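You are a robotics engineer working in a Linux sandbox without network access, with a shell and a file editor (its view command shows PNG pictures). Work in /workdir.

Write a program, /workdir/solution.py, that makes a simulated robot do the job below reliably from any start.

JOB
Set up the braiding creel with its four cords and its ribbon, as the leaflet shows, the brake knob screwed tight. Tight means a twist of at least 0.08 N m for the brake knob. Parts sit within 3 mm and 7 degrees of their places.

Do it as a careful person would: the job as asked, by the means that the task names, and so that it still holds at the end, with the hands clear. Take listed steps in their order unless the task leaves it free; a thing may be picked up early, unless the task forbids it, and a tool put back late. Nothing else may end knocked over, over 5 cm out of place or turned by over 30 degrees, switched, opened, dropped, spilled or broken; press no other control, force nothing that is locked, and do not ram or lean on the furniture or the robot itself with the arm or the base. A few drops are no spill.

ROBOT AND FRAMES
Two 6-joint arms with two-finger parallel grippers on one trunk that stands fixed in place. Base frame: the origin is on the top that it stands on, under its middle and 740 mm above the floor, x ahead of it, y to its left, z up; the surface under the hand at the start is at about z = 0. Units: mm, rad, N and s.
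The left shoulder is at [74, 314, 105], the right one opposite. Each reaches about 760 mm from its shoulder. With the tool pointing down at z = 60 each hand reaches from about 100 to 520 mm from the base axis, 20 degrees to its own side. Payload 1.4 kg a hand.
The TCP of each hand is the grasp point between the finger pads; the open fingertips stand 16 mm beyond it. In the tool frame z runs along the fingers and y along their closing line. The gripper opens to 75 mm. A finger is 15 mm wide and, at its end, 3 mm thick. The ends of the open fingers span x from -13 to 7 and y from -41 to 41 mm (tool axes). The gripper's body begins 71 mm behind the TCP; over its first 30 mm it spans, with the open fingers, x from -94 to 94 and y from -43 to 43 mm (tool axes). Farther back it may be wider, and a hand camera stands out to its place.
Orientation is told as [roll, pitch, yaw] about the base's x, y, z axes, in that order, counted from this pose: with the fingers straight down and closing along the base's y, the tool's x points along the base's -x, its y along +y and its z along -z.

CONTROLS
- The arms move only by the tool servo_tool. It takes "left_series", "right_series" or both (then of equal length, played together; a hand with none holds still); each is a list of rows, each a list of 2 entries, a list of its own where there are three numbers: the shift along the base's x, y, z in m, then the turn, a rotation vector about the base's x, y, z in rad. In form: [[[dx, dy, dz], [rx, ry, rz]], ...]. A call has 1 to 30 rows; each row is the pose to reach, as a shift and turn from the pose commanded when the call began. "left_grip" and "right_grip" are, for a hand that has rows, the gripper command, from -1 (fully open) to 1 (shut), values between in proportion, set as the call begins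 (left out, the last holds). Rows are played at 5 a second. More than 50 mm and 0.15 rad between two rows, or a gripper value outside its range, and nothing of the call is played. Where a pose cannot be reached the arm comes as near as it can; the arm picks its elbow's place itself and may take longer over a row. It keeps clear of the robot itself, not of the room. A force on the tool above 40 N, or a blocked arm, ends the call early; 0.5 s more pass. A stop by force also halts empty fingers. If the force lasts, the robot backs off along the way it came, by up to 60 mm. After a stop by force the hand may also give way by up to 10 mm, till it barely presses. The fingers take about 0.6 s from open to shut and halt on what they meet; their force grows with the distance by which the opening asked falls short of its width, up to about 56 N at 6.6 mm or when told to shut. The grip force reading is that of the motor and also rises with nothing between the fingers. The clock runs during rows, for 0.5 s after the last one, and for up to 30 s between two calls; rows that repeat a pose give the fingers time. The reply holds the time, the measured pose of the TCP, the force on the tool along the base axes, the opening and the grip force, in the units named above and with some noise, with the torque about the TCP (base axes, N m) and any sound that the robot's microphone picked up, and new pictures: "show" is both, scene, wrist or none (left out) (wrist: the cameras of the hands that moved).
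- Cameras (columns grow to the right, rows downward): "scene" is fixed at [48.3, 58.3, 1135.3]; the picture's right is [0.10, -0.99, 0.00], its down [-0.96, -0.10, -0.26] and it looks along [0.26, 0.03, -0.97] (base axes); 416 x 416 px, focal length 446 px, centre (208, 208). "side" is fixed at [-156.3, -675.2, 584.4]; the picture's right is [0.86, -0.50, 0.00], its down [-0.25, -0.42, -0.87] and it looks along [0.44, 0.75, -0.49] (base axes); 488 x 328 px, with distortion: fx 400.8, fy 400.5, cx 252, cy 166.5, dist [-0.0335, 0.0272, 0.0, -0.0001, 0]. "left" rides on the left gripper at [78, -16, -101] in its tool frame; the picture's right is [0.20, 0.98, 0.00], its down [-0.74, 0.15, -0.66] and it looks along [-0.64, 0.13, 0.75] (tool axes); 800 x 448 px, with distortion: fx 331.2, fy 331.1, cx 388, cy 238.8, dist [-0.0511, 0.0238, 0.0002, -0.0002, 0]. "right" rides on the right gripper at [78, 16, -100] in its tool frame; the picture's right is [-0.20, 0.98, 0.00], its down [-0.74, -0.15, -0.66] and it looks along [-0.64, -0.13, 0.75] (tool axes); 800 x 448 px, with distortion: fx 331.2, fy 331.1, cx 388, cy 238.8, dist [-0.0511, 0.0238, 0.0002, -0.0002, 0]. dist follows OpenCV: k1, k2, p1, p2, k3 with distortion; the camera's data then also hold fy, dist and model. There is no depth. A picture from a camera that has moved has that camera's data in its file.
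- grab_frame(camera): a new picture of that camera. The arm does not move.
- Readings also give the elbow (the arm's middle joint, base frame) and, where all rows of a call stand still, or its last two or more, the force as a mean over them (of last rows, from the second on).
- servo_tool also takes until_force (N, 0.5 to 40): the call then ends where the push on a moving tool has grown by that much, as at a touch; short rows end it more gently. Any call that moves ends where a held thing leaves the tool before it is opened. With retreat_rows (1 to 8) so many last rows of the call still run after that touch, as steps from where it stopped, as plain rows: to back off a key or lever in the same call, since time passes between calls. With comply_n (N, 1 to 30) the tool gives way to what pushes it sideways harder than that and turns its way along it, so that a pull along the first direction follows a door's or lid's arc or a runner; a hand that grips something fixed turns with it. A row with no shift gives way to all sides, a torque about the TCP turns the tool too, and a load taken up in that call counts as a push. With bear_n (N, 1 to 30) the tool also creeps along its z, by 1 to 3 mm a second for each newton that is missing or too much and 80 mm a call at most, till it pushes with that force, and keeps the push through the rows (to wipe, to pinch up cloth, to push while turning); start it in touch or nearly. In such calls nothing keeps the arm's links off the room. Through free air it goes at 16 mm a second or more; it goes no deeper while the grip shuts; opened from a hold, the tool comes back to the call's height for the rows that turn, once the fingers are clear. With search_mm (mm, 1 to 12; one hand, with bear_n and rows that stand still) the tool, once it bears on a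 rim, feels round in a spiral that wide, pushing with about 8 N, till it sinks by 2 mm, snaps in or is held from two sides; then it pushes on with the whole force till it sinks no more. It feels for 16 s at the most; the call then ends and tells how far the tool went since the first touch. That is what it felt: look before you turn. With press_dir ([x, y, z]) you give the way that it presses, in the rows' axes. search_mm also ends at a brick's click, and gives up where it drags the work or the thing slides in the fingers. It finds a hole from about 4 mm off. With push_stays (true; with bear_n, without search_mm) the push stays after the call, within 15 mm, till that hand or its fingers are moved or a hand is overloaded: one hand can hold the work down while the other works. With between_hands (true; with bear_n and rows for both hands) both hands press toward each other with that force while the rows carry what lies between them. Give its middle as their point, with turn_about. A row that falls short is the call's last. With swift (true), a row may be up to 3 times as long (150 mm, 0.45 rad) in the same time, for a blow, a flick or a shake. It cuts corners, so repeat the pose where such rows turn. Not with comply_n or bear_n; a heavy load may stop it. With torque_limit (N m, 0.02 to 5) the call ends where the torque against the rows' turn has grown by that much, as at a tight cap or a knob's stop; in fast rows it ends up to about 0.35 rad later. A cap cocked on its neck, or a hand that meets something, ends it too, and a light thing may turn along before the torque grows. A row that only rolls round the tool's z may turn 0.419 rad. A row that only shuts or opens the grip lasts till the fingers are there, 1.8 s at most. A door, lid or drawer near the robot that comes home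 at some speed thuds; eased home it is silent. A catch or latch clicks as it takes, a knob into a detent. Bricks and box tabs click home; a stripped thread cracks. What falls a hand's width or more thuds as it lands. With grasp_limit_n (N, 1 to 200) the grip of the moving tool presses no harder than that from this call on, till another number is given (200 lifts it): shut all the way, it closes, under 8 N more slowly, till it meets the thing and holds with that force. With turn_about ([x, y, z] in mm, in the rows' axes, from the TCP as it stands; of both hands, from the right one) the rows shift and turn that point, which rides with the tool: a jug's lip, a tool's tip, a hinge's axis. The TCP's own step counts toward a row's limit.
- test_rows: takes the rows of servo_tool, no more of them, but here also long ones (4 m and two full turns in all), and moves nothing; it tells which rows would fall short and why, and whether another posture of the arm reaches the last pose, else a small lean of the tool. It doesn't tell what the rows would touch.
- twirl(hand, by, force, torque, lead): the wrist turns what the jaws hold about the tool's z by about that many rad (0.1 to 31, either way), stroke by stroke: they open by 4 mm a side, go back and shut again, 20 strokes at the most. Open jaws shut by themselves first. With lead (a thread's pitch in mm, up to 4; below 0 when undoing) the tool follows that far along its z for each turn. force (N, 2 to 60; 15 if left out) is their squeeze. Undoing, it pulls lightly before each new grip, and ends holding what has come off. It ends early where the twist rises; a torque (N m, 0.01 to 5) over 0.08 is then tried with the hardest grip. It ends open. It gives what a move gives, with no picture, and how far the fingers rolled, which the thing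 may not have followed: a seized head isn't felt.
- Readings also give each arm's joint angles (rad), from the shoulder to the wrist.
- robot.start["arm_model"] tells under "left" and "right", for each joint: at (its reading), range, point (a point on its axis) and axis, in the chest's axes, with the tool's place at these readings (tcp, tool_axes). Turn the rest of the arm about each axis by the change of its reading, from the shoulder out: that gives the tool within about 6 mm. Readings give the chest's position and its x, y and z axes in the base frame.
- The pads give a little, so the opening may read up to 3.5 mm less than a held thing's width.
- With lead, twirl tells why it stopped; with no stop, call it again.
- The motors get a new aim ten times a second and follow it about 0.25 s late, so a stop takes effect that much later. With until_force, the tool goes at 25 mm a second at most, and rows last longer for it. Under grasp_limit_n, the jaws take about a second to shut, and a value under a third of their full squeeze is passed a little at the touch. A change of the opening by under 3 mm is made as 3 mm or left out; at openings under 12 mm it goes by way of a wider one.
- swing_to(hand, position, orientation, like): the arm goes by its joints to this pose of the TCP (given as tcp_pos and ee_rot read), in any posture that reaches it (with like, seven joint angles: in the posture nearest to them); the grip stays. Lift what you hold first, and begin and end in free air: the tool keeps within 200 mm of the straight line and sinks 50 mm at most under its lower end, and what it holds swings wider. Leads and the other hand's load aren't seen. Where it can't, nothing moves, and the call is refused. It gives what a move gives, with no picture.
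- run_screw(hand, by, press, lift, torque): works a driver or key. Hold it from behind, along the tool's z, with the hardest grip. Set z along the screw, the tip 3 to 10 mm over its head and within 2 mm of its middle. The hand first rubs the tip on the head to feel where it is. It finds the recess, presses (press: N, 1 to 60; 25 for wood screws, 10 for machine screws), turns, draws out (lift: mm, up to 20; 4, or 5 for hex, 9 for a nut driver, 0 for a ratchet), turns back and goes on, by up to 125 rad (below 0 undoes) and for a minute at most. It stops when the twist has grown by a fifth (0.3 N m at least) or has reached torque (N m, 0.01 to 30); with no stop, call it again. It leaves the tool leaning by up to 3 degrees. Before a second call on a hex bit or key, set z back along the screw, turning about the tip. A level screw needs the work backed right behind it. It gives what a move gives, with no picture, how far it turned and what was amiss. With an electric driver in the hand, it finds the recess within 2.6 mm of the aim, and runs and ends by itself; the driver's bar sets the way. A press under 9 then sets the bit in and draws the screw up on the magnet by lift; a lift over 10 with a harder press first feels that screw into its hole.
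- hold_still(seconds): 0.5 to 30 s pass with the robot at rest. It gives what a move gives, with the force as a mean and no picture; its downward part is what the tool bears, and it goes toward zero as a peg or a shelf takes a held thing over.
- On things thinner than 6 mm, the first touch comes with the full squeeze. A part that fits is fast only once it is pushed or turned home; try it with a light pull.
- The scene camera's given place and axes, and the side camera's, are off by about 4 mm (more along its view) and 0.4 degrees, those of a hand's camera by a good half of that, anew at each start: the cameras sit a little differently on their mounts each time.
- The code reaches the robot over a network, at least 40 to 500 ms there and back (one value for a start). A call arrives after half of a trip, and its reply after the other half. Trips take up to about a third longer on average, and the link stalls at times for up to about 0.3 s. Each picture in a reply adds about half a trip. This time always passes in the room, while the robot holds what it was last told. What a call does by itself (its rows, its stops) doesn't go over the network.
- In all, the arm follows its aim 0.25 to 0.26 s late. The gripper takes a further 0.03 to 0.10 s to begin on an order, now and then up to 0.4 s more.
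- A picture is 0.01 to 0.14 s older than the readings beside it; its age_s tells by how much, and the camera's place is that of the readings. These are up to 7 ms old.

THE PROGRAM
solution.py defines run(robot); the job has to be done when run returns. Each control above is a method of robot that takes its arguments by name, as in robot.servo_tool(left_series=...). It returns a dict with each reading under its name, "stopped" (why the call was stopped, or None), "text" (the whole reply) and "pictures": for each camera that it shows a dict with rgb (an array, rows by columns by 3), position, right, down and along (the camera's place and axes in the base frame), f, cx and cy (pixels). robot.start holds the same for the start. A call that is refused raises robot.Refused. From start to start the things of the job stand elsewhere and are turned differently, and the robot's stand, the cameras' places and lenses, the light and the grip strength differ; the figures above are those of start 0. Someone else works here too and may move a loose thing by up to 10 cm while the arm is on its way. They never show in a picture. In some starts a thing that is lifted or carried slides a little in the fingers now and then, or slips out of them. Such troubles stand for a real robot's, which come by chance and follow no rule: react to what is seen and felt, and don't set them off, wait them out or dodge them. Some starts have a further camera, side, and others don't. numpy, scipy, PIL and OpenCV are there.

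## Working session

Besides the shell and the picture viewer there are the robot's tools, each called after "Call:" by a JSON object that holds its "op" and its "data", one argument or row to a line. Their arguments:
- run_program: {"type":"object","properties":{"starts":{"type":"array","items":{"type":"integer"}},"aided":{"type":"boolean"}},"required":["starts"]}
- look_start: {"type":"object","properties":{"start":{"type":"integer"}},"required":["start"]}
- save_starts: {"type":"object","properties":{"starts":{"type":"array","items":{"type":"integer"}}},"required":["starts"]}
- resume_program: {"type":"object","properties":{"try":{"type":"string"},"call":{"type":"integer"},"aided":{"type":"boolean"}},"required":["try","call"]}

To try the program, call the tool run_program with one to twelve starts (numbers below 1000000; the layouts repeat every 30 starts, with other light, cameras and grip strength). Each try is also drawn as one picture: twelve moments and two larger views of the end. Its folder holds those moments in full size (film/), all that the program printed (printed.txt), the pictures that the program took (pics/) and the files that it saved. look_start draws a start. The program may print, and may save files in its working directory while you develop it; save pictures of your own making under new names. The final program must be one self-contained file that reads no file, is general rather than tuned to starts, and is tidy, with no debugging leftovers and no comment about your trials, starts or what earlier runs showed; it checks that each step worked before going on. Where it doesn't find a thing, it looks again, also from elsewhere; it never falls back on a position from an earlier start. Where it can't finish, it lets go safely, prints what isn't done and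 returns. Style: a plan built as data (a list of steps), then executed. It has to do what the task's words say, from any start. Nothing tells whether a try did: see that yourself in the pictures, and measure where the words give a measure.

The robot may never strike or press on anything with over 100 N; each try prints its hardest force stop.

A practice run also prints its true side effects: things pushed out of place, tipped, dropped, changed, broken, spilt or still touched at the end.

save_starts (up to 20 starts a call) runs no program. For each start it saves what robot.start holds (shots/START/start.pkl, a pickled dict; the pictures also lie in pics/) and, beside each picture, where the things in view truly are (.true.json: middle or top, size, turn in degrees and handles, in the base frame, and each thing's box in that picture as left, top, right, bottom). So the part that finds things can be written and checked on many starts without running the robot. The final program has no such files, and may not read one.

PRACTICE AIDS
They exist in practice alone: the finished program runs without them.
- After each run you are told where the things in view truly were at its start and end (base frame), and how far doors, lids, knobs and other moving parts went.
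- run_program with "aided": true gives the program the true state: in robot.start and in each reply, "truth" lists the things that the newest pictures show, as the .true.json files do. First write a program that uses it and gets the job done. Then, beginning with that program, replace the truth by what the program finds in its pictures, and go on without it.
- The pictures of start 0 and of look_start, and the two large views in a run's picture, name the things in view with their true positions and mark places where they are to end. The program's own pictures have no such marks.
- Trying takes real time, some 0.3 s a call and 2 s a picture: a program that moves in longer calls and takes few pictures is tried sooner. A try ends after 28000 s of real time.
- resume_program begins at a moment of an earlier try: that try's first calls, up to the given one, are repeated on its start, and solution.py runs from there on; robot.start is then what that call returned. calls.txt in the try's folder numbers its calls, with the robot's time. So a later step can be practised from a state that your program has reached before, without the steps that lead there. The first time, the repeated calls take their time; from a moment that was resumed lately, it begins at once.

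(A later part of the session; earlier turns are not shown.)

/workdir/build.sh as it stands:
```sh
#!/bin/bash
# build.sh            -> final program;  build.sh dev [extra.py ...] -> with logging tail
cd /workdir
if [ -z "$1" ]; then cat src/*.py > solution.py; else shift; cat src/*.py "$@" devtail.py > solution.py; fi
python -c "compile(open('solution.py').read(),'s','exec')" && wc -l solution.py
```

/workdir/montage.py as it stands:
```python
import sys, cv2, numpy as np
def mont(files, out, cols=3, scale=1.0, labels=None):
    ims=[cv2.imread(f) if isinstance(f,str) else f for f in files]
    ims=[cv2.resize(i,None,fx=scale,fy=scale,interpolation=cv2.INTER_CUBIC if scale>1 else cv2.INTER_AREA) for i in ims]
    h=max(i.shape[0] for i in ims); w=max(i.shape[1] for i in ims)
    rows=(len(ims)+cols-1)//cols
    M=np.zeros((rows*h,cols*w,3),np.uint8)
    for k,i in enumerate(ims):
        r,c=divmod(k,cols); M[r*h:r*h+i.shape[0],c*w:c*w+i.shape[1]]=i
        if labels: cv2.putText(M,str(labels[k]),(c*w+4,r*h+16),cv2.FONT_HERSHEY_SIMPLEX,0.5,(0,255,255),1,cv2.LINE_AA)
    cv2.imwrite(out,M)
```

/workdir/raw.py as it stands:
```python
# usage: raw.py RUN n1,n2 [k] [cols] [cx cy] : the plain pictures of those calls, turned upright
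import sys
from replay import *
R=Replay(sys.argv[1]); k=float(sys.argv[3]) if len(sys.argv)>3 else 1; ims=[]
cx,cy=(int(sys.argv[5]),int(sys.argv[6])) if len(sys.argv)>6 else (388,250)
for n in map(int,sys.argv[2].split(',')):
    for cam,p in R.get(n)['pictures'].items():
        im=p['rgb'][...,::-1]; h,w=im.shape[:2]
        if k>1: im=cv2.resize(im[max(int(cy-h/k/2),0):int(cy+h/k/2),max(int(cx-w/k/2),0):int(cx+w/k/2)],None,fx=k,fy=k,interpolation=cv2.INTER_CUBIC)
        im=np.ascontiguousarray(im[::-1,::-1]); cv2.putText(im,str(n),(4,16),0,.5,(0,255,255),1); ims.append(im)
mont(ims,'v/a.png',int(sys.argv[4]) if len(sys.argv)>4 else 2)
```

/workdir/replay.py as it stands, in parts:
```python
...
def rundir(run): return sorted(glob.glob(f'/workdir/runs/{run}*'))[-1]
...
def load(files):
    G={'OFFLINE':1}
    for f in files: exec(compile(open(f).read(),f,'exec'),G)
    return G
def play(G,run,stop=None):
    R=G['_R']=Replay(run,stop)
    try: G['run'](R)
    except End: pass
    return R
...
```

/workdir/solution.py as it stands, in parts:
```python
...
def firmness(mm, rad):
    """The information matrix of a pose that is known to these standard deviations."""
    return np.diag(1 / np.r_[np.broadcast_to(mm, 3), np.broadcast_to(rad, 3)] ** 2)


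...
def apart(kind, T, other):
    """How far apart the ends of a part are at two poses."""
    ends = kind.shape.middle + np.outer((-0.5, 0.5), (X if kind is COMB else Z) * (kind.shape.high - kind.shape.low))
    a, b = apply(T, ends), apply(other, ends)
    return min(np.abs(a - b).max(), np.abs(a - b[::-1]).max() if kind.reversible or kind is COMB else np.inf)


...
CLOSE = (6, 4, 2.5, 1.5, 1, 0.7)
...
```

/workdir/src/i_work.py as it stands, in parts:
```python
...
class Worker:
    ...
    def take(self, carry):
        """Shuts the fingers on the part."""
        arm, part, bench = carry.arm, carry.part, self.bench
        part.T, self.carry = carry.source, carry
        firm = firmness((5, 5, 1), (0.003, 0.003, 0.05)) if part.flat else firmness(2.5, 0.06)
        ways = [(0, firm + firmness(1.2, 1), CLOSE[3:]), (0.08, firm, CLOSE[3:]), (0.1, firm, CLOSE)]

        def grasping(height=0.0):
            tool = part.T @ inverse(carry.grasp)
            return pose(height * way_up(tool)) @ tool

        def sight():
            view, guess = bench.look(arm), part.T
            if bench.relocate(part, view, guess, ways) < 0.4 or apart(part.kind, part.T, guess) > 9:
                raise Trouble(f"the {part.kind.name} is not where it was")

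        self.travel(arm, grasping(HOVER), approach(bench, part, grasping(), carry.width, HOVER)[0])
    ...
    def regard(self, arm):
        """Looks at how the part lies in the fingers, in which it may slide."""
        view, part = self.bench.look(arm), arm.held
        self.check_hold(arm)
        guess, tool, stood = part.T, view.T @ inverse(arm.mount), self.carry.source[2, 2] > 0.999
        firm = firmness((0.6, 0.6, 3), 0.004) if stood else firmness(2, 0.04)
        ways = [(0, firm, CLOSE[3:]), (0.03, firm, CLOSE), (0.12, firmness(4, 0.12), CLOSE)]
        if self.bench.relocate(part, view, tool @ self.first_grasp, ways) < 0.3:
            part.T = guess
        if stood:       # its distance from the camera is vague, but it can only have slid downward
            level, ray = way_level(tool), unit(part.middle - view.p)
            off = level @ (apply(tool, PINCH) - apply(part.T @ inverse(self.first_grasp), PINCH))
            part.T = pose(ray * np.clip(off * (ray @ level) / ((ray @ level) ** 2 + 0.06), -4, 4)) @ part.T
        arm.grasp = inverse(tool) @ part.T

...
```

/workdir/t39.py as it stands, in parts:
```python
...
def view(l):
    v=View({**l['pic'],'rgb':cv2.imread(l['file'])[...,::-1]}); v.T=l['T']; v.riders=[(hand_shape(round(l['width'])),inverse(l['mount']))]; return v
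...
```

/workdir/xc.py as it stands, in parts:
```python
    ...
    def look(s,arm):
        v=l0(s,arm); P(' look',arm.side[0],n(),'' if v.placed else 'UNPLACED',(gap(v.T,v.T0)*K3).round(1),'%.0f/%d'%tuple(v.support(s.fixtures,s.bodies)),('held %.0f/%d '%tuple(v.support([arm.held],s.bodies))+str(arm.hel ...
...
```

```bash
cd /workdir && for r in runs/046_*; do echo $r; grep -E "TROUBLE|^cpu" $r/dev.txt; done; cat show.py
```

```text
runs/046_start173
===== TROUBLE #232 the left arm was stopped: stopped in row 21 (left hand): the torque grew by the amount asked; the commanded pose is now the measured one
===== TROUBLE #246 the left arm was stopped: stopped in row 3 (left hand): the torque grew by the amount asked; the commanded pose is now the measured one
cpu 107 s, 489 calls
runs/046_start176
===== TROUBLE #102 the right arm was stopped: stopped in row 25 (right hand): the held thing left the tool; the commanded pose is now the measured one
===== TROUBLE #105 the brake knob has left the fingers
===== TROUBLE #259 the left arm was stopped: stopped in row 19 (left hand): the torque grew by the amount asked; the commanded pose is now the measured one
===== TROUBLE #272 the left arm was stopped: stopped in row 3 (left hand): the torque grew by the amount asked; the commanded pose is now the measured one
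===== TROUBLE #360 the left arm was stopped: stopped in row 5 (left hand): the held thing left the tool; the commanded pose is now the measured one
===== TROUBLE #363 the spindle has left the fingers
===== TROUBLE #401 the spindle is not where it was
===== TROUBLE #452 the left arm was stopped: stopped in row 2 (left hand): the held thing left the tool; the commanded pose is now the measured one
===== TROUBLE #455 the spindle has left the fingers
cpu 468 s, 660 calls
runs/046_start183
===== TROUBLE #202 the left arm was stopped: stopped in row 18 (left hand): the torque grew by the amount asked; the commanded pose is now the measured one
===== TROUBLE #216 the left arm was stopped: stopped in row 3 (left hand): the torque grew by the amount asked; the commanded pose is now the measured one
===== TROUBLE #399 the cord bobbin is not where it was
cpu 193 s, 538 calls
runs/046_start193
===== TROUBLE #188 the right arm was stopped: stopped in row 20 (right hand): the held thing left the tool; the commanded pose is now the measured one
===== TROUBLE #191 the brake knob has left the fingers
===== TROUBLE #262 the brake knob did not stay where it was put
===== TROUBLE #392 the left arm was stopped: stopped in row 20 (left hand): the torque grew by the amount asked; the commanded pose is now the measured one
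===== TROUBLE #407 the left arm was stopped: stopped in row 3 (left hand): the torque grew by the amount asked; the commanded pose is now the measured one
===== TROUBLE #516 the spindle did not stay where it was put
cpu 451 s, 754 calls
runs/046_start204
===== TROUBLE #216 the left arm was stopped: stopped in row 20 (left hand): the torque grew by the amount asked; the commanded pose is now the measured one
===== TROUBLE #229 the left arm was stopped: stopped in row 4 (left hand): the torque grew by the amount asked; the commanded pose is now the measured one
cpu 180 s, 507 calls
runs/046_start209
===== TROUBLE #215 the left arm was stopped: stopped in row 20 (left hand): the torque grew by the amount asked; the commanded pose is now the measured one
===== TROUBLE #232 the left arm was stopped: stopped in row 4 (left hand): the torque grew by the amount asked; the commanded pose is now the measured one
cpu 104 s, 467 calls
# usage: show.py RUN n1,n2,... [k] [cols] : replays a run and draws those looks with the model's edges
import sys,io,contextlib
from replay import *
run=sys.argv[1]; want=[int(a) for a in sys.argv[2].split(',')]; k=float(sys.argv[3]) if len(sys.argv)>3 else 1; cols=int(sys.argv[4]) if len(sys.argv)>4 else 2
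G=load([rundir(run)+'/solution.py']); keepraw(G); ims=[]; B=G['Bench']; l0=B.look
def look(s,arm,*a,**kw):
    v=l0(s,arm,*a,**kw)
    if v.n in want:
        w,h=v.size/k; box=None if k<=1 else (388-w/2,250-h/2,388+w/2,250+h/2)
        ims.append(draw(v,s.bodies,s.bodies,k,box,label=v.n)[::-1,::-1].copy())
    return v
B.look=look
with contextlib.redirect_stdout(io.StringIO()): play(G,run,max(want)+1)
mont(ims,'v/a.png',cols)
```

```bash
cd /workdir && cat > t61.py <<'EOF'
# replays a run; at each regard with a low share, rates poses lowered by 10/20 mm without changing the state
import sys,io,contextlib
from replay import *
run=sys.argv[1]
G=load([rundir(run)+'/solution.py']); B=G['Bench']; r0=B.relocate; out=[]
raised,gap=G['raised'],G['gap']
def relocate(s,part,view,expected,ways):
    guess=part.T; share=r0(s,part,view,expected,ways); T=part.T
    if ways[1][0]==0.03 and share<0.55:
        row=[]
        for drop in (9,18):
            part.T=raised(guess,-drop); sh=r0(s,part,view,raised(expected,-drop),ways[:2])
            row.append('%.2f %s'%(sh,(part.p-guess[:3,3]).round()))
        print(run,'#%d'%G['_R'].i,part.kind.name,'%.2f %s'%(share,(T-guess)[:3,3].round()),'|',' | '.join(row),file=sys.stderr,flush=True)
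        part.T=T
    return share
B.relocate=relocate
with contextlib.redirect_stdout(io.StringIO()): play(G,run)
EOF
export OMP_NUM_THREADS=1 OPENBLAS_NUM_THREADS=1
( for r in 044_start171 044_start166 044_start175 046_start173 046_start183 046_start204; do python t61.py $r; done ) > v/t61a.txt 2>&1 &
( for r in 046_start193 046_start176 046_start209 044_start186; do python t61.py $r; done ) > v/t61b.txt 2>&1 &
wait; cat v/t61a.txt v/t61b.txt
```

```text
Still running in the background as job /tmp/bash_jobs.1000/04cccecebc87 (pid 9903).
```

```bash
cd /workdir && cat v/t61a.txt v/t61b.txt
```

```text
044_start171 #395 cord bobbin 0.34 [ 1. -0. -0.] | 0.51 [  1.  -0. -14.] | 0.74 [  0.   0. -17.]
044_start171 #398 cord bobbin 0.36 [ 1. -1. -1.] | 0.48 [  0.  -1. -14.] | 0.76 [ -0.  -0. -17.]
046_start183 #320 spindle 0.15 [ 1. -0.  1.] | 0.13 [-1.  2. -9.] | 0.14 [ -0.  -1. -19.]
046_start183 #324 spindle 0.15 [-0. -1.  1.] | 0.18 [-0.  0. -9.] | 0.02 [ -0.  -0. -18.]
046_start204 #312 spindle 0.14 [ 0. -0.  0.] | 0.25 [ -2.  -0. -10.] | 0.16 [ -0.   2. -18.]
046_start204 #315 spindle 0.13 [-0. -0. -0.] | 0.19 [  0.   1. -10.] | 0.16 [ -3.   1. -19.]
046_start193 #186 brake knob 0.51 [ 0. -0. -0.] | 0.28 [ 1.  0. -5.] | 0.30 [  0.  -1. -16.]
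046_start193 #491 spindle 0.17 [-0. -1.  0.] | 0.05 [ -1.  -0. -10.] | 0.05 [ -0.   0. -18.]
046_start193 #494 spindle 0.27 [ 1. -0.  1.] | 0.07 [-2. -0. -9.] | 0.26 [ -1.   0. -17.]
046_start193 #512 spindle 0.33 [ 5. -5. 12.] | 0.39 [  1.  -1. -10.] | 0.35 [ -0.  -0. -17.]
```

```bash
cd /workdir && python raw.py 046_start193 509,512 1 2 2>&1 | tail -2
```

```text
(no output)
```

View /workdir/v/a.png

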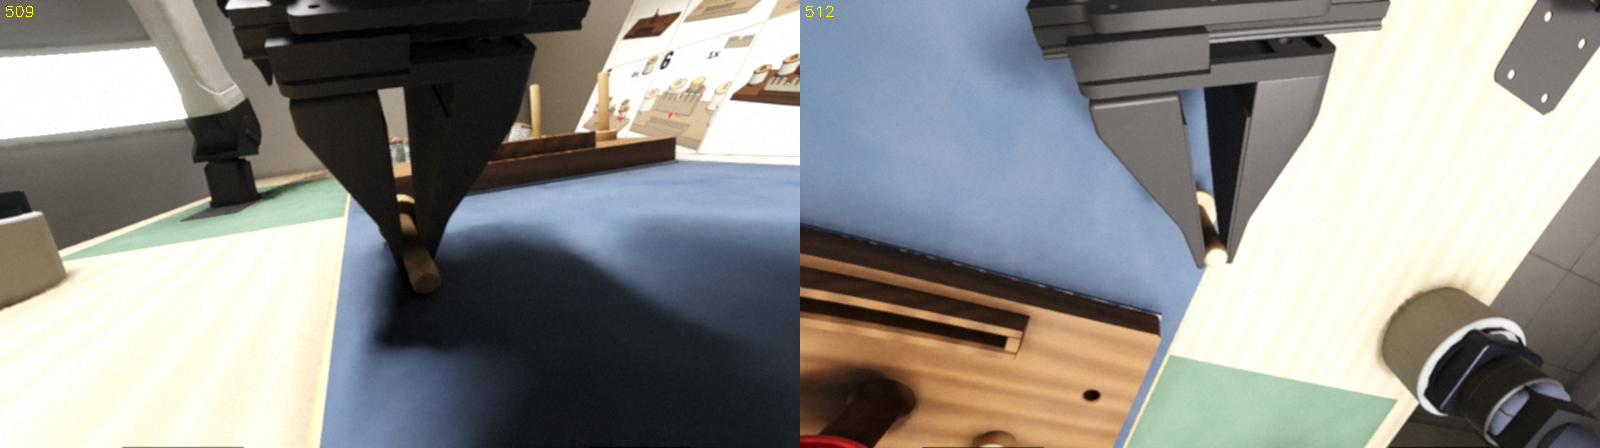

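```bash
cd /workdir && python - <<'EOF'
p='src/i_work.py'; s=open(p).read()
old='''        if self.bench.relocate(part, view, tool @ self.first_grasp, ways) < 0.3:
            part.T = guess
'''
new='''        best = (0.3, guess)
        for slid in (0, 10, 20):
            if best[0] < 0.5:
                expected = raised(tool @ self.first_grasp, -slid)
                part.T = expected if slid else guess
                share = self.bench.relocate(part, view, expected, ways) - 0.1 * (slid > 0)
                best = max(best, (share, part.T), key=lambda option: option[0])
        part.T = best[1]
'''
assert old in s; s=s.replace(old,new)
old='''        ways = [(0, firm + firmness(1.2, 1), CLOSE[3:]), (0.08, firm, CLOSE[3:]), (0.1, firm, CLOSE)]
'''
new='''        ways = [(0, firm + firmness(1.2, 1), CLOSE[3:]), (0.08, firm, CLOSE[3:]), (0.1, firm, CLOSE),
                (0.16, firm, (14, 9, *CLOSE))]
'''
assert old in s; s=s.replace(old,new)
old='''            view, guess = bench.look(arm), part.T
            if bench.relocate(part, view, guess, ways) < 0.4 or apart(part.kind, part.T, guess) > 9:
'''
new='''            view, guess = bench.look(arm), part.T
            share = bench.relocate(part, view, guess, ways)
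            if share < 0.4 or apart(part.kind, part.T, guess) > (9 if view.placed else 16):
'''
assert old in s; s=s.replace(old,new)
open(p,'w').write(s)
EOF
./build.sh dev xc.py
cat > t62.py <<'EOF'
# replays a run with the present solution.py up to a call; prints the log
import sys
from replay import *
G=load(['solution.py']); play(G,sys.argv[1],int(sys.argv[2]))
EOF
export OMP_NUM_THREADS=1 OPENBLAS_NUM_THREADS=1
(timeout 560 python t62.py 046_start176 401 > v/a.txt 2>&1 &  timeout 560 python t62.py 044_start171 398 > v/b.txt 2>&1; wait); tail -9 v/a.txt | cut -c1-200; echo; tail -22 v/b.txt | cut -c1-200
```

```text
1939 solution.py
   found spindle [191.6 340.2  14.7] True err [-1.  -0.4 -0.4] tilt 97/97
===== #399 spindle L t122 p10 r-34/-22 c10.4 [192 340  15]>[-125 -135   24] 47s
 look l #401 UNPLACED [0. 0. 0. 0. 0. 0.] 0/0 
  locate spindle 0.11 [ 0.4  0.8  0.2  0.   0.  27.6] [192.  341.   14.9] err [-0.4  1.6 -0.2] tilt 97/97
  locate spindle 0.12 [ 0.3  0.8  0.3  0.   0.1 27.9] [191.9 341.   15. ] err [-0.5  1.6 -0.1] tilt 97/97
  locate spindle 0.28 [-1.9  4.2 -0.9  0.1  0.2 37.5] [189.7 344.4  13.8] err [-2.6  5.4 -1.4] tilt 97/97
  locate spindle 0.72 [ 6.   4.6 -2.4  0.1  0.5  1.4] [197.6 344.8  12.2] err [ 5.   4.2 -2.9] tilt 97/97
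     #401 miss [ -0.5  -3.    8.3   9.2 -21.   -3.4] F [-0.3, 0.0, 0.7] M [0.01, 0.0, 0.02] w 26.0 0.1 
cpu 300 s, 401 calls

     #322 miss [ 0.6  1.3 -1.7  6.6  4.   6.2] F [2.4, -0.2, 0.6] M [0.02, 0.02, -0.01] w 42.7 24.4 [112.4 -10.4 105.3]
 look l #323  [ 0.1  0.1 -0.1 -1.9 -0.2 -3.2] 264/302 held 169/211 [112.5 -10.7 105.4]err [-0.4  0.1 -0.6] tilt 0/0
  locate cord bobbin 0.78 [ 0.5 -0.3 -0.3  0.2  1.1  0. ] [112.9 -11.1 105.1] err [ 0.  -0.2 -0.9] tilt 0/0
  locate cord bobbin 0.78 [ 0.5 -0.2 -0.3  0.   1.2  0. ] [112.9 -11.1 105.1] err [ 0.  -0.2 -0.9] tilt 0/0
  locate cord bobbin 0.68 [  6.6  -4.3  -2.6 -13.4 -24.6   1.6] [119.  -15.1 102.8] err [ 5.4 -3.9 -3.2] tilt 0/1
  regard [112.6 -10.6 105.4] err [-0.3  0.3 -0.6] tilt 0/0
     #324 miss [-0.3 -0.3 -1.2 -3.2  6.4 -0.7] F [3.1, -1.0, 1.9] M [0.02, 0.01, 0.02] w 42.7 24.2 [111.5 -12.4 103.8]
     #325 miss [-0.9  0.   0.2 -2.7  3.2 -1.5] F [2.6, -1.3, -0.3] M [0.01, 0.02, 0.0] w 42.7 23.6 [110.9 -12.1 103.2]
     #326 miss [ 0.8  0.6 -1.4  0.7  1.2  0.2] F [3.3, -1.2, 1.2] M [-0.01, 0.04, -0.04] w 42.7 24.5 [112.7 -11.4  90.6]
=== entered #326 cord bobbin calls 9 inject [0. 0. 0.]
     #327 miss [ 1.9  0.9  3.5 -3.2 -1.8  0.8] F [4.0, -1.3, 0.7] M [0.0, 0.04, -0.04] w 42.7 23.7 [114.  -11.2  82.1]
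     #328 miss [  2.    0.2 -11.8   1.   -3.8  -1.4] F [2.9, -1.9, 1.0] M [0.02, 0.02, -0.04] w 42.7 25.0 [114.1 -11.7  71.4]
     #329 miss [ 1.7  1.  -8.8  1.8 -1.2  2.3] F [3.4, -1.9, 0.4] M [0.04, 0.04, 0.0] w 42.7 24.2 [113.8 -10.9  61.3]
     #330 miss [  1.4   1.4 -12.2   1.9  -1.2   2.4] F [2.2, -1.2, -0.3] M [0.02, 0.01, 0.03] w 42.7 24.6 [113.4 -10.5  50.1]
     #331 miss [ 1.4  1.4 -6.6  2.  -1.2  0.4] F [2.4, -1.3, 1.5] M [0.01, 0.03, 0.02] w 42.7 24.7 [113.5 -10.5  42.7]
     #332 miss [ 3.2  0.9 -0.8 -1.9 -9.4  1.6] F [1.6, -0.7, 0.8] M [0.05, -0.02, 0.03] w 59.7 0.1 [115.5 -11.1  43. ]
     #333 miss [  3.1   1.4  38.6  -2.8 -15.4   3.4] F [-2.7, 1.4, -0.7] M [0.0, -0.04, 0.0] w 59.7 0.1 [115.7 -10.7  80.2]
DIVERGED at 334 servo_tool servo_tool
     #334 grip F [-0.5, 0.0, 0.9] M [-0.02, 0.05, 0.01] w 59.7 0.0 [-68.7 260.3  45. ]
===== TROUBLE #334 the cord bobbin has left the fingers
DIVERGED at 336 servo_tool servo_tool
cpu 84 s, 334 calls
```

```bash
cd /workdir && ./build.sh && tar czf bak/src_047.tgz src && python -m pyflakes solution.py 2>/dev/null; awk 'length>120' solution.py | wc -l; grep -n "print(\|open(\|truth" solution.py
```

```text
1823 solution.py
0
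1819:            print(f"Looking again: {trouble}")
1823:    print("Not done: " + "; ".join(left) if left else "The creel is set up.")
```

Call:
{"op": "run_program", "data": {
  "starts": [420,421,422,423,424,425]
}}

```text
start 420: the program ran to its end; ended at 1535 s after 711 calls; force stops 0; side effects: none; picture: runs/047_start420/film.png
truly, at the start (base frame, mm): creel base middle [390.0, 160.0, 61.0], turned 0.0 degrees; creel spindle middle [448.0, 512.0, 51.0], turned -178.0 degrees; cord bobbin middle [518.0, 498.0, 34.0], turned 35.0 degrees; creel spindle middle [513.0, 261.0, 51.0], turned 5.0 degrees; cord bobbin middle [319.0, 451.0, 34.0], turned 63.0 degrees; creel spindle middle [531.0, 390.0, 51.0], turned 6.0 degrees; cord bobbin middle [252.0, 353.0, 34.0], turned -113.0 degrees; creel spindle middle [500.0, 300.0, 52.0], turned -90.0 degrees; cord bobbin middle [352.0, 329.0, 34.0], turned -115.0 degrees; ribbon bobbin middle [377.0, -237.0, 18.0], turned 137.0 degrees; brake disc middle [343.0, -316.0, 15.0], turned -96.0 degrees; guide comb middle [460.0, -175.0, 36.0], turned -90.0 degrees; brake knob middle [526.0, -189.0, 20.0], turned 92.0 degrees; napkin middle [325.0, 663.0, 19.0], its own corners [[330.0, 776.0, 1.0], [367.0, 684.0, 1.0], [285.0, 569.0, 1.0], [240.0, 722.0, 1.0]], 33% lying open; blue work board middle [390.0, 100.0, 13.0], turned -90.0 degrees
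truly, at the end (base frame, mm): creel base middle [389.0, 160.0, 61.0], turned 0.0 degrees; creel spindle middle [455.0, 200.0, 59.0], turned 132.0 degrees; cord bobbin middle [501.0, 149.0, 68.0], turned -45.0 degrees; creel spindle middle [323.0, 200.0, 59.0], turned -3.0 degrees; cord bobbin middle [276.0, 149.0, 68.0], turned -138.0 degrees; creel spindle middle [277.0, 149.0, 59.0], turned -42.0 degrees; cord bobbin middle [322.0, 200.0, 68.0], turned -136.0 degrees; creel spindle middle [501.0, 149.0, 59.0], turned -116.0 degrees; cord bobbin middle [454.0, 200.0, 68.0], turned -129.0 degrees; ribbon bobbin middle [390.0, 174.0, 82.0], turned -147.0 degrees; brake disc middle [390.0, 175.0, 97.0], turned -39.0 degrees; guide comb middle [389.0, 107.0, 60.0], turned -180.0 degrees; brake knob middle [389.0, 175.0, 113.0], turned 154.0 degrees; napkin middle [325.0, 663.0, 19.0], its own corners [[330.0, 776.0, 1.0], [367.0, 684.0, 1.0], [285.0, 569.0, 1.0], [240.0, 722.0, 1.0]], 33% lying open
Looking again: the brake disc is not where it was
Looking again: the cord bobbin binds
Looking again: the left arm was stopped: stopped in row 8 (left hand): the held thing left the tool; the commanded pose is now the measured one
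Looking again: the left arm was stopped: stopped in row 6 (left hand): the held thing left the tool; the commanded pose is now the measured one
The creel is set up.

start 421: the program ran to its end; ended at 969 s after 422 calls; force stops 0; side effects: none; picture: runs/047_start421/film.png
truly, at the start (base frame, mm): creel base middle [340.0, 160.0, 61.0], turned 0.0 degrees; creel spindle middle [380.0, 360.0, 52.0], turned -90.0 degrees; cord bobbin middle [412.0, 479.0, 34.0], turned 107.0 degrees; creel spindle middle [379.0, 268.0, 51.0], turned -69.0 degrees; cord bobbin middle [204.0, 355.0, 34.0], turned 113.0 degrees; creel spindle middle [481.0, 446.0, 51.0], turned 150.0 degrees; cord bobbin middle [278.0, 449.0, 34.0], turned -174.0 degrees; creel spindle middle [360.0, 42.0, 51.0], turned 120.0 degrees; cord bobbin middle [295.0, 300.0, 34.0], turned -90.0 degrees; ribbon bobbin middle [452.0, -292.0, 18.0], turned -42.0 degrees; brake disc middle [242.0, -262.0, 15.0], turned 12.0 degrees; guide comb middle [410.0, -175.0, 36.0], turned -90.0 degrees; brake knob middle [303.0, -311.0, 20.0], turned -46.0 degrees; napkin middle [275.0, 663.0, 19.0], its own corners [[280.0, 776.0, 1.0], [317.0, 684.0, 1.0], [235.0, 569.0, 1.0], [190.0, 722.0, 1.0]], 33% lying open; blue work board middle [340.0, 100.0, 13.0], turned -90.0 degrees; leaflet middle [622.0, 85.0, 133.0], turned -87.0 degrees
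truly, at the end (base frame, mm): creel base middle [340.0, 160.0, 61.0], turned 0.0 degrees; creel spindle middle [273.0, 201.0, 59.0], turned -125.0 degrees; cord bobbin middle [272.0, 201.0, 68.0], turned 57.0 degrees; creel spindle middle [405.0, 200.0, 59.0], turned -75.0 degrees; cord bobbin middle [226.0, 149.0, 68.0], turned -6.0 degrees; creel spindle middle [227.0, 149.0, 59.0], turned 89.0 degrees; cord bobbin middle [452.0, 149.0, 68.0], turned 136.0 degrees; creel spindle middle [452.0, 148.0, 59.0], turned 159.0 degrees; cord bobbin middle [406.0, 201.0, 68.0], turned -111.0 degrees; ribbon bobbin middle [340.0, 176.0, 82.0], turned -29.0 degrees; brake disc middle [339.0, 176.0, 97.0], turned 70.0 degrees; guide comb middle [339.0, 108.0, 60.0], turned 180.0 degrees; brake knob middle [340.0, 175.0, 113.0], turned 55.0 degrees; napkin middle [275.0, 663.0, 19.0], its own corners [[280.0, 776.0, 1.0], [317.0, 684.0, 1.0], [235.0, 569.0, 1.0], [190.0, 722.0, 1.0]], 33% lying open
The creel is set up.

start 422: the program ran to its end; ended at 2438 s after 879 calls; force stops 0; side effects: none; picture: runs/047_start422/film.png
truly, at the start (base frame, mm): creel base middle [340.0, 160.0, 61.0], turned 0.0 degrees; creel spindle middle [380.0, 360.0, 52.0], turned -90.0 degrees; cord bobbin middle [486.0, 447.0, 34.0], turned 88.0 degrees; creel spindle middle [427.0, 267.0, 51.0], turned 160.0 degrees; cord bobbin middle [262.0, 453.0, 34.0], turned 43.0 degrees; creel spindle middle [482.0, 358.0, 51.0], turned -170.0 degrees; cord bobbin middle [300.0, 385.0, 34.0], turned -90.0 degrees; creel spindle middle [384.0, 261.0, 51.0], turned -16.0 degrees; cord bobbin middle [267.0, 321.0, 34.0], turned -100.0 degrees; ribbon bobbin middle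 [252.0, -155.0, 18.0], turned 77.0 degrees; brake disc middle [456.0, -263.0, 15.0], turned 85.0 degrees; guide comb middle [410.0, -175.0, 36.0], turned -90.0 degrees; brake knob middle [359.0, -135.0, 20.0], turned -34.0 degrees; napkin middle [275.0, 663.0, 19.0], its own corners [[280.0, 776.0, 1.0], [317.0, 684.0, 1.0], [235.0, 569.0, 1.0], [190.0, 722.0, 1.0]], 33% lying open; blue work board middle [340.0, 100.0, 13.0], turned -90.0 degrees; leaflet middle [622.0, 87.0, 133.0], turned -91.0 degrees
truly, at the end (base frame, mm): creel base middle [340.0, 160.0, 61.0], turned 0.0 degrees; creel spindle middle [274.0, 201.0, 59.0], turned -134.0 degrees; cord bobbin middle [486.0, 447.0, 34.0], turned 88.0 degrees; creel spindle middle [405.0, 201.0, 59.0], turned 151.0 degrees; cord bobbin middle [262.0, 453.0, 34.0], turned 43.0 degrees; creel spindle middle [452.0, 148.0, 59.0], turned 169.0 degrees; cord bobbin middle [300.0, 385.0, 34.0], turned -90.0 degrees; creel spindle middle [317.0, 256.0, 19.0], turned -100.0 degrees; cord bobbin middle [267.0, 321.0, 34.0], turned -101.0 degrees; ribbon bobbin middle [340.0, 176.0, 82.0], turned 100.0 degrees; brake disc middle [340.0, 175.0, 97.0], turned 146.0 degrees; guide comb middle [410.0, -175.0, 36.0], turned -90.0 degrees; brake knob middle [340.0, 175.0, 113.0], turned 61.0 degrees; napkin middle [275.0, 663.0, 19.0], its own corners [[280.0, 776.0, 1.0], [317.0, 684.0, 1.0], [235.0, 569.0, 1.0], [190.0, 722.0, 1.0]], 33% lying open; blue work board middle [340.0, 100.0, 13.0], turned -90.0 degrees
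Looking again: the left arm was stopped: stopped in row 7 (left hand): the held thing left the tool; the commanded pose is now the measured one
Looking again: the left arm has no clear way
Looking again: the left arm has no clear way
Looking again: the left arm has no clear way
Looking again: the left arm has no clear way
Looking again: the left arm has no clear way
Looking again: the left arm has no clear way
Looking again: the left arm has no clear way
Looking again: the left arm has no clear way
Looking again: the left arm has no clear way
Looking again: the left arm has no clear way
Looking again: the left arm has no clear way
Not done: the four spindles in their holes; the four cord bobbins on the spindles; the comb in its slot

start 423: the program ran to its end; ended at 1441 s after 648 calls; force stops 0; side effects: none; picture: runs/047_start423/film.png
truly, at the start (base frame, mm): creel base middle [375.0, 104.0, 61.0], turned 2.0 degrees; creel spindle middle [593.0, 439.0, 10.0], turned 58.0 degrees; cord bobbin middle [458.0, 442.0, 34.0], turned 62.0 degrees; creel spindle middle [378.0, 235.0, 51.0], turned 100.0 degrees; cord bobbin middle [269.0, 429.0, 34.0], turned -82.0 degrees; creel spindle middle [543.0, 359.0, 42.0], turned 31.0 degrees; cord bobbin middle [241.0, 280.0, 34.0], turned 116.0 degrees; creel spindle middle [455.0, -14.0, 51.0], turned 14.0 degrees; cord bobbin middle [316.0, 276.0, 34.0], turned 39.0 degrees; ribbon bobbin middle [445.0, -324.0, 18.0], turned 3.0 degrees; brake disc middle [338.0, -326.0, 15.0], turned -30.0 degrees; guide comb middle [457.0, -228.0, 36.0], turned -88.0 degrees; brake knob middle [426.0, -260.0, 20.0], turned -88.0 degrees; blue work board middle [377.0, 44.0, 13.0], turned -88.0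 degrees; napkin middle [325.0, 613.0, 19.0], its own corners [[330.0, 726.0, 1.0], [367.0, 634.0, 1.0], [284.0, 519.0, 1.0], [240.0, 672.0, 1.0]], 33% lying open; leaflet middle [677.0, 45.0, 133.0], turned -90.0 degrees
truly, at the end (base frame, mm): creel base middle [375.0, 105.0, 61.0], turned 2.0 degrees; cord bobbin middle [440.0, 147.0, 68.0], turned 23.0 degrees; creel spindle middle [487.0, 97.0, 59.0], turned 84.0 degrees; cord bobbin middle [487.0, 97.0, 68.0], turned -157.0 degrees; creel spindle middle [439.0, 147.0, 59.0], turned -6.0 degrees; cord bobbin middle [263.0, 89.0, 68.0], turned 50.0 degrees; creel spindle middle [308.0, 142.0, 59.0], turned 43.0 degrees; cord bobbin middle [307.0, 142.0, 68.0], turned 8.0 degrees; ribbon bobbin middle [375.0, 119.0, 82.0], turned 7.0 degrees; brake disc middle [375.0, 119.0, 97.0], turned 50.0 degrees; guide comb middle [376.0, 52.0, 60.0], turned -178.0 degrees; brake knob middle [375.0, 120.0, 113.0], turned -2.0 degrees; napkin middle [325.0, 613.0, 19.0], its own corners [[330.0, 726.0, 1.0], [367.0, 634.0, 1.0], [284.0, 519.0, 1.0], [240.0, 672.0, 1.0]], 33% lying open
Looking again: the right arm was stopped: stopped in row 4 (right hand): the held thing left the tool; the commanded pose is now the measured one
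Looking again: the left arm was stopped: stopped in row 6 (left hand): the held thing left the tool; the commanded pose is now the measured one
The creel is set up.

start 424: the program ran to its end; ended at 1947 s after 704 calls; force stops 0; side effects: none; picture: runs/047_start424/film.png
truly, at the start (base frame, mm): creel base middle [390.0, 110.0, 61.0], turned 0.0 degrees; creel spindle middle [516.0, 337.0, 52.0], turned 79.0 degrees; cord bobbin middle [573.0, 356.0, 25.0], turned -70.0 degrees; creel spindle middle [419.0, 192.0, 32.0], turned -39.0 degrees; cord bobbin middle [302.0, 359.0, 34.0], turned 90.0 degrees; cord bobbin middle [278.0, 219.0, 34.0], turned -176.0 degrees; creel spindle middle [500.0, 250.0, 52.0], turned -90.0 degrees; cord bobbin middle [356.0, 270.0, 34.0], turned -172.0 degrees; ribbon bobbin middle [465.0, -334.0, 18.0], turned 97.0 degrees; brake disc middle [331.0, -328.0, 15.0], turned 76.0 degrees; guide comb middle [460.0, -225.0, 36.0], turned -90.0 degrees; brake knob middle [301.0, -185.0, 20.0], turned -61.0 degrees; blue work board middle [390.0, 50.0, 13.0], turned -90.0 degrees; napkin middle [325.0, 613.0, 19.0], its own corners [[330.0, 726.0, 1.0], [367.0, 634.0, 1.0], [285.0, 519.0, 1.0], [240.0, 672.0, 1.0]], 33% lying open; leaflet middle [671.0, 71.0, 133.0], turned -92.0 degrees; purple work board middle [550.0, 115.0, -182.0], turned -90.0 degrees
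truly, at the end (base frame, mm): creel base middle [390.0, 110.0, 61.0], turned 0.0 degrees; creel spindle middle [278.0, 99.0, 59.0], turned 129.0 degrees; cord bobbin middle [277.0, 99.0, 68.0], turned -118.0 degrees; creel spindle middle [324.0, 151.0, 59.0], turned -43.0 degrees; cord bobbin middle [323.0, 151.0, 68.0], turned 50.0 degrees; creel spindle middle [456.0, 151.0, 59.0], turned 177.0 degrees; cord bobbin middle [457.0, 150.0, 68.0], turned -176.0 degrees; creel spindle middle [502.0, 98.0, 59.0], turned -136.0 degrees; cord bobbin middle [502.0, 98.0, 68.0], turned 148.0 degrees; ribbon bobbin middle [391.0, 126.0, 82.0], turned 102.0 degrees; brake disc middle [389.0, 126.0, 97.0], turned 163.0 degrees; guide comb middle [390.0, 57.0, 60.0], turned -180.0 degrees; brake knob middle [390.0, 125.0, 113.0], turned -19.0 degrees; napkin middle [325.0, 613.0, 19.0], its own corners [[330.0, 726.0, 1.0], [367.0, 634.0, 1.0], [285.0, 519.0, 1.0], [240.0, 672.0, 1.0]], 33% lying open
Looking again: the spindle is not where it was
Looking again: the spindle is not where it was
Looking again: the spindle is not where it was
Looking again: the spindle is not where it was
The creel is set up.

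start 425: the program ran to its end; ended at 1062 s after 479 calls; force stops 0; side effects: none; picture: runs/047_start425/film.png
truly, at the start (base frame, mm): creel base middle [390.0, 110.0, 61.0], turned 0.0 degrees; creel spindle middle [503.0, 351.0, 51.0], turned 12.0 degrees; cord bobbin middle [486.0, 501.0, 31.0], turned 125.0 degrees; creel spindle middle [430.0, 250.0, 52.0], turned -90.0 degrees; cord bobbin middle [360.0, 427.0, 34.0], turned -23.0 degrees; creel spindle middle [566.0, 296.0, 42.0], turned -75.0 degrees; cord bobbin middle [281.0, 383.0, 34.0], turned -122.0 degrees; creel spindle middle [433.0, 209.0, 51.0], turned -94.0 degrees; cord bobbin middle [379.0, 250.0, 34.0], turned -13.0 degrees; ribbon bobbin middle [294.0, -252.0, 18.0], turned -26.0 degrees; brake disc middle [374.0, -237.0, 15.0], turned -114.0 degrees; guide comb middle [460.0, -225.0, 36.0], turned -90.0 degrees; brake knob middle [305.0, -383.0, 20.0], turned 109.0 degrees; napkin middle [325.0, 613.0, 19.0], its own corners [[330.0, 726.0, 1.0], [367.0, 634.0, 1.0], [285.0, 519.0, 1.0], [240.0, 672.0, 1.0]], 33% lying open; blue work board middle [390.0, 50.0, 13.0], turned -90.0 degrees; leaflet middle [678.0, 50.0, 133.0], turned -90.0 degrees
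truly, at the end (base frame, mm): creel base middle [389.0, 110.0, 61.0], turned 0.0 degrees; creel spindle middle [455.0, 151.0, 59.0], turned -7.0 degrees; cord bobbin middle [277.0, 99.0, 68.0], turned 33.0 degrees; creel spindle middle [323.0, 150.0, 59.0], turned -121.0 degrees; cord bobbin middle [455.0, 152.0, 68.0], turned -61.0 degrees; creel spindle middle [501.0, 99.0, 59.0], turned -117.0 degrees; cord bobbin middle [501.0, 99.0, 68.0], turned 171.0 degrees; creel spindle middle [277.0, 99.0, 59.0], turned -129.0 degrees; cord bobbin middle [323.0, 151.0, 68.0], turned -32.0 degrees; ribbon bobbin middle [390.0, 125.0, 82.0], turned -25.0 degrees; brake disc middle [390.0, 125.0, 97.0], turned -61.0 degrees; guide comb middle [389.0, 58.0, 60.0], turned 180.0 degrees; brake knob middle [389.0, 125.0, 113.0], turned -174.0 degrees; napkin middle [325.0, 613.0, 19.0], its own corners [[330.0, 726.0, 1.0], [367.0, 634.0, 1.0], [285.0, 519.0, 1.0], [240.0, 672.0, 1.0]], 33% lying open
The creel is set up.
```

```bash
cd /workdir && ls runs/047_start422 && ls runs/047_start422/pics | wc -l && head -5 runs/047_start422/calls.txt | cut -c1-250 && grep -n "left the tool" runs/047_start422/calls.txt | cut -c1-250; cat runs/047_start422/printed.txt | head -5
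```

```text
calls.txt
film
film.png
pics
printed.txt
solution.py
610
1 5.0 s servo_tool
2 6.3 s servo_tool
3 7.2 s swing_to
4 8.1 s swing_to
5 11.1 s servo_tool
Looking again: the left arm was stopped: stopped in row 7 (left hand): the held thing left the tool; the commanded pose is now the measured one
Looking again: the left arm has no clear way
Looking again: the left arm has no clear way
Looking again: the left arm has no clear way
Looking again: the left arm has no clear way
```

View /workdir/runs/047_start422/film.png

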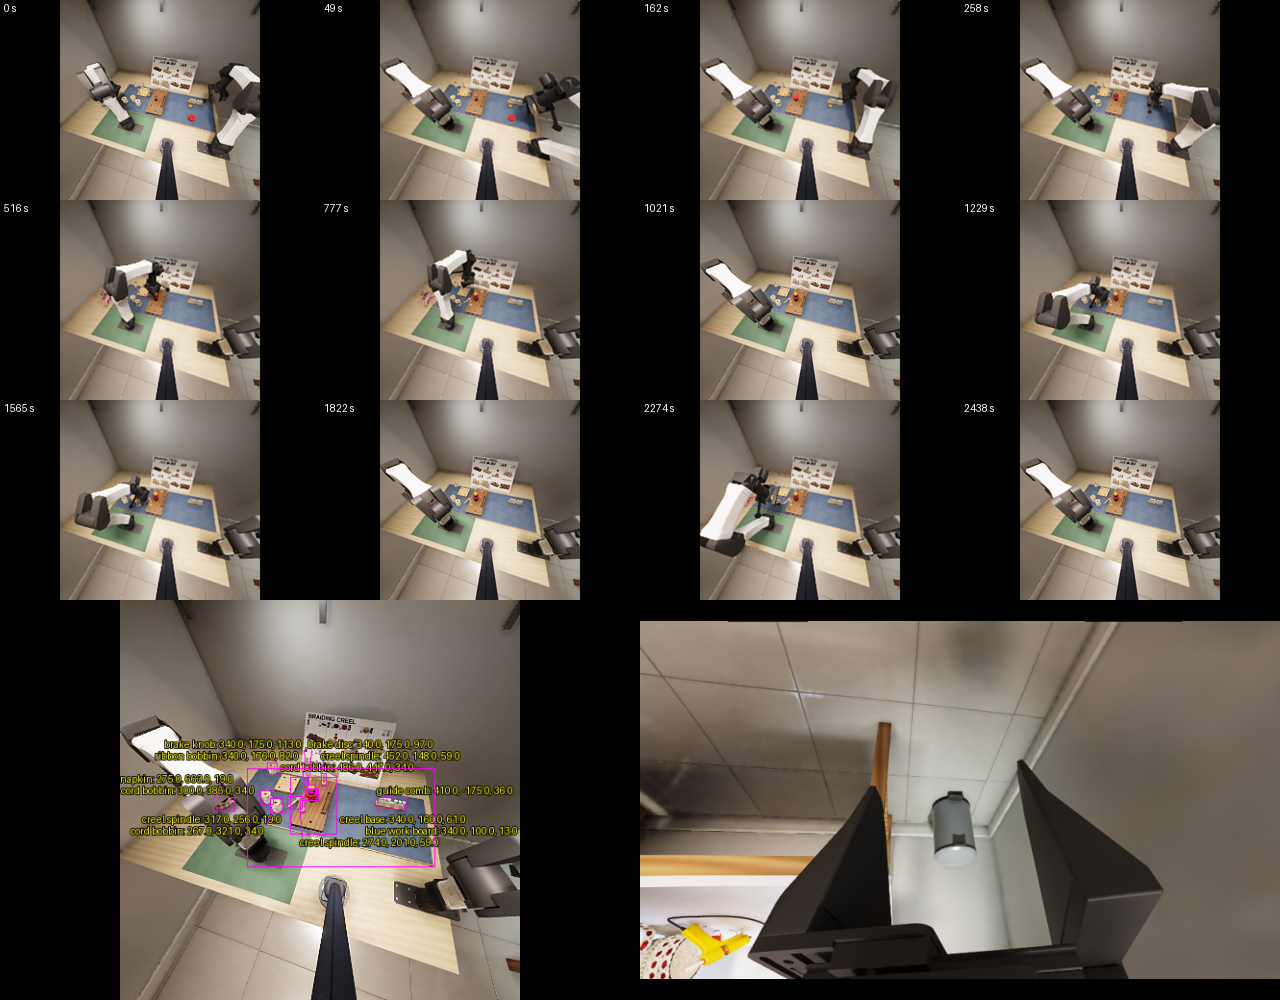

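```bash
cd /workdir && cat t56.py && cat xs3.py && sed -n 318,345p runs/047_start422/calls.txt && ls runs/047_start422/film
```

```text
# plans for all layouts from the saved truth; prints how much of each part the hand camera sees
from t35 import *
def layout(n):
    w=Worker(R(n),[]); B=w.bench; T={}
    for f in glob.glob(f'shots/{n}/pics/*.true.json'):
        for t in json.load(open(f))['things']: T[t['name'],tuple(t['centre'])]=t
    cb=[t for t in T.values() if t['name']=='creel base'][0]; S=inverse(pose([*cb['centre'][:2],0],turn(np.radians(cb['yaw'])*Z)))
    for t in T.values():
        if t['name'] in TK:
            k=TK[t['name']]; c=apply(S,t['centre']); p=Part(k,S@pose(t['centre'],turn(np.radians(t['yaw'])*Z))@pose(-HT[k.name]/2*Z))
            if t['tilt']>5:
                opts=[pose(c,turn(az*Z)@turn(np.radians(t['tilt'])*Y))@pose(-p.shape.middle) for az in np.radians(np.arange(0,360,15))]
                p.T=max(opts,key=lambda T:min(clearance(apply(T,k.shape.creases[:,:3]),B.fixtures),1)); p.flat=False
            B.parts.append(p)
        if t['name']=='leaflet': B.leaflet.T=pose((t['centre'][0]-cb['centre'][0]-96,t['centre'][1]-cb['centre'][1],0),turn(np.radians(t['yaw']+90)*Z))
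    return w,B
def seen(w,c):
    B=w.bench; v=View(w.robot.start['pictures'][c.arm.side]); out=[]; T0=c.part.T; c.part.T=c.source
    for h in (HOVER,4):
        tool=c.source@inverse(c.grasp); v.T=pose(h*way_up(tool))@tool@c.arm.mount; v.riders=[(hand_shape(round(c.opening)),inverse(c.arm.mount))]
        out.append((len(v.outline(c.part,B.bodies)[0]),len(v.outline(c.part,B.fixtures[:0])[0]),sum(len(v.outline(b,B.bodies)[0]) for b in B.fixtures)))
    c.part.T=T0; return out
if __name__=='__main__':
  for n in range(int(sys.argv[1]),int(sys.argv[2])):
    w,B=layout(n); s='%d:'%n; t=time.time(); tot=0; k=0
    try:
      for name,seats in PLAN:
        for _ in range(12):
            empty=B.empty(seats)
            if not empty or not B.loose(seats[0].kind): break
            c=plan_next(B,w.arms,empty); o=seen(w,c); k+=1
            if min(a/b for a,b,_ in o)<.7 or min(x[2] for x in o)<130 or c.cost>6 or len(sys.argv)>3: s+=' | '+showc(c)+' %s %s'%(c.source[:2,3].round().astype(int),' '.join('%d/%d m%d'%x for x in o))
            c.part.T,c.part.seat=c.goal,c.seat
    except Trouble as e: s+=' !!! '+str(e)
    print(s,'carries',k,'%.0fs'%(time.time()-t),flush=True)

def main(robot):
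    instrument(robot)
    w=Worker(robot,[s for _,ss in PLAN for s in ss]); B=w.bench; w.wake(); w.survey()
    k0=int(robot.start['left_tcp_pos'][0]*10); rng=np.random.default_rng(k0)
    seats={ss[0].kind:ss for _,ss in PLAN}
    for kind in KINDSEQ:
        if not B.loose(kind): print('lost',kind.name); continue
        part=min(B.loose(kind),key=lambda p:np.linalg.norm(p.p)); pl=Planner(B,w.arms,part); c=None
        for _ in range(60):
            spot=np.array([rng.uniform(-110,20),rng.uniform(-260,-130)]); sl=rng.uniform(*SLANT)
            T=pose((*spot,rng.uniform(55,90)),turn(rng.uniform(0,6.3)*Z)@turn(sl*Y))
            if c:=pl.carry(part.T,T,None,8): break
        if not c: print('no drop for',kind.name); continue
        try:
            w.take(c); w.rise(c.arm,24); w.travel(c.arm,c.goal@inverse(c.grasp)); c.arm.grip(75); c.arm.held=None; w.rise(c.arm,40)
        except Trouble as e: P('=== droptrouble',e)
        w.free_hands(); note=kind.name
        for attempt in range(5):
            try:
                w.survey()
                ts=[t for t in truth_parts(robot,robot.truth) if t.kind is kind]
                fallen=[p for p in B.loose(kind) if p.axis[2]<0.993]
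                note+=' [%s missing %d]'%(' '.join('%s t%.0f'%(p.middle.round().astype(int),np.degrees(np.arccos(np.clip(p.axis[2],-1,1)))) for p in fallen),B.missing(kind))
                for _ in range(5):
                    fallen=[p for p in B.loose(kind) if p.axis[2]<0.993]
                    if not fallen: break
                    others=[p for p in B.loose(kind) if p not in fallen]
                    for p in others: p.seat=True
                    try: c=plan_next(B,w.arms,seats[kind])
                    finally:
                        for p in others: p.seat=None
                    B.setbacks[c.manner]+=1; w.take(c); w.set_down(c.arm,c.goal); B.setbacks[c.manner]-=1; note+=' carry'
                break
            except Trouble as e: note+=' !'+str(e)[-32:]
            finally: w.free_hands()
        P('=== CYCLE',note); print(note)
KINDSEQ=[KNOB]*5+[DISC,RIBBON]; SLANT=(1.1,2.0)
318 718.8 s servo_tool
319 721.7 s servo_tool
320 722.6 s servo_tool
321 725.3 s servo_tool
322 726.2 s servo_tool
323 728.7 s servo_tool
324 729.6 s servo_tool
325 732.2 s servo_tool
326 733.0 s servo_tool
327 736.7 s servo_tool
328 736.9 s grab_frame
329 770.8 s servo_tool
330 771.7 s servo_tool
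331 777.1 s servo_tool
332 777.9 s servo_tool
333 780.9 s servo_tool
334 781.8 s servo_tool
335 789.8 s servo_tool
336 790.9 s servo_tool
337 792.3 s servo_tool
338 794.0 s servo_tool
339 794.9 s servo_tool
340 796.3 s servo_tool
341 798.8 s servo_tool
342 799.7 s servo_tool
343 801.7 s servo_tool
344 803.7 s servo_tool
345 805.4 s servo_tool
00_0s.png
01_49s.png
02_162s.png
03_258s.png
04_516s.png
05_777s.png
06_1021s.png
07_1229s.png
08_1565s.png
09_1822s.png
10_2274s.png
11_2438s.png
```

```bash
cd /workdir && cat t35.py | head -30; python - <<'EOF'
import cv2
from montage import mont
ims=[cv2.imread('runs/047_start422/film/'+f) for f in ('07_1229s.png','08_1565s.png','11_2438s.png')]
print(ims[0].shape)
h,w=ims[0].shape[:2]
mont([cv2.resize(i[int(h*.25):int(h*.7),int(w*.1):int(w*.6)],None,fx=1000/w,fy=1000/w,interpolation=cv2.INTER_CUBIC) for i in ims],'v/a.png',3)
EOF
ls runs/047_start422/pics | sort -n | sed -n 225,262p | tr '\n' ' '
```

```text
from dev import *
import time,sys
class R:
    def __init__(s,n): s.start=pickle.load(open(f'shots/{n%30}/start.pkl','rb'))
def showc(c):
    f=lambda T:np.degrees(c.arm.solve(T@inverse(c.grasp))[5]).round()
    return '%s%s t%d p%d r%d/%d c%.1f%s'%(c.part.kind.name.split()[-1][:2],c.arm.side[0].upper(),np.degrees(np.arctan2(-c.grasp[0,2],-c.grasp[2,2])).round(),c.width,f(c.source),f(c.goal),c.cost,'' if c.seat else '>%s az%d'%(c.goal[:2,3].round().astype(int),np.degrees(np.arctan2(c.goal[1,2],c.goal[0,2]))))
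def setup(run):
    w=Worker(R(int(run[9:])),[]); B=w.bench; P=true_parts(run); found=[Part(KN[n],T) for n,T in pickle.load(open(f'v/found_{run}.pkl','rb'))]
    for p in P:
        if p.t['tilt']>5:
            c=[f for f in found if f.kind is p.kind and np.linalg.norm(f.middle-p.c)<8]
            az=np.arctan2(c[0].axis[1],c[0].axis[0]) if c else (0 if p.t['tilt']>90 or p.kind is BOBBIN else -np.pi/2)
            p.T=pose(p.c,turn(az*Z)@turn(np.radians(p.t['tilt'])*Y))@pose(-p.shape.middle); p.flat=False
            print('   ',p.kind.name,p.c.round(),p.t['tilt'],np.degrees(az).round(),bool(c))
    B.parts=P; B.leaflet.T=pose((179,-60,0))
    for l in loadlog(run):
        for t in (l[2].get('truth') or []) if isinstance(l[2],dict) else []:
            if t['name']=='leaflet': lf=t
            if t['name']=='creel base': cb=t
    B.leaflet.T=pose((lf['centre'][0]-cb['centre'][0]-96,lf['centre'][1]-cb['centre'][1],0),turn(np.radians(lf['yaw']+90)*Z)); print('    leaflet',B.leaflet.p,lf['yaw'])
    return w,B,P
if __name__=='__main__':
  for run in RUNS[int(sys.argv[1]):int(sys.argv[2])]:
    w,B,P=setup(run); s=run[9:]; t=time.time()
    if len(sys.argv)>3:
      for _,(x,) in PLAN[:3]: p=B.loose(x.kind)[0]; p.T,p.seat=x.T,x
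    try:
      for name,seats in PLAN[3:4] if len(sys.argv)>3 else PLAN:
        for _ in range(8):
(400, 640, 3)
440_left.json 440_left.png 443_left.json 443_left.png 448_left.json 448_left.png 452_left.json 452_left.png 457_left.json 457_left.png 459_left.json 459_left.png 461_left.json 461_left.png 464_left.json 464_left.png 466_left.json 466_left.png 468_left.json 468_left.png 471_right.json 471_right.png 473_right.json 473_right.png 475_right.json 475_right.png 477_right.json 477_right.png 479_right.json 479_right.png 481_right.json 481_right.png 483_scene.json 483_scene.png 485_left.json 485_left.png 487_left.json 487_left.png 
```

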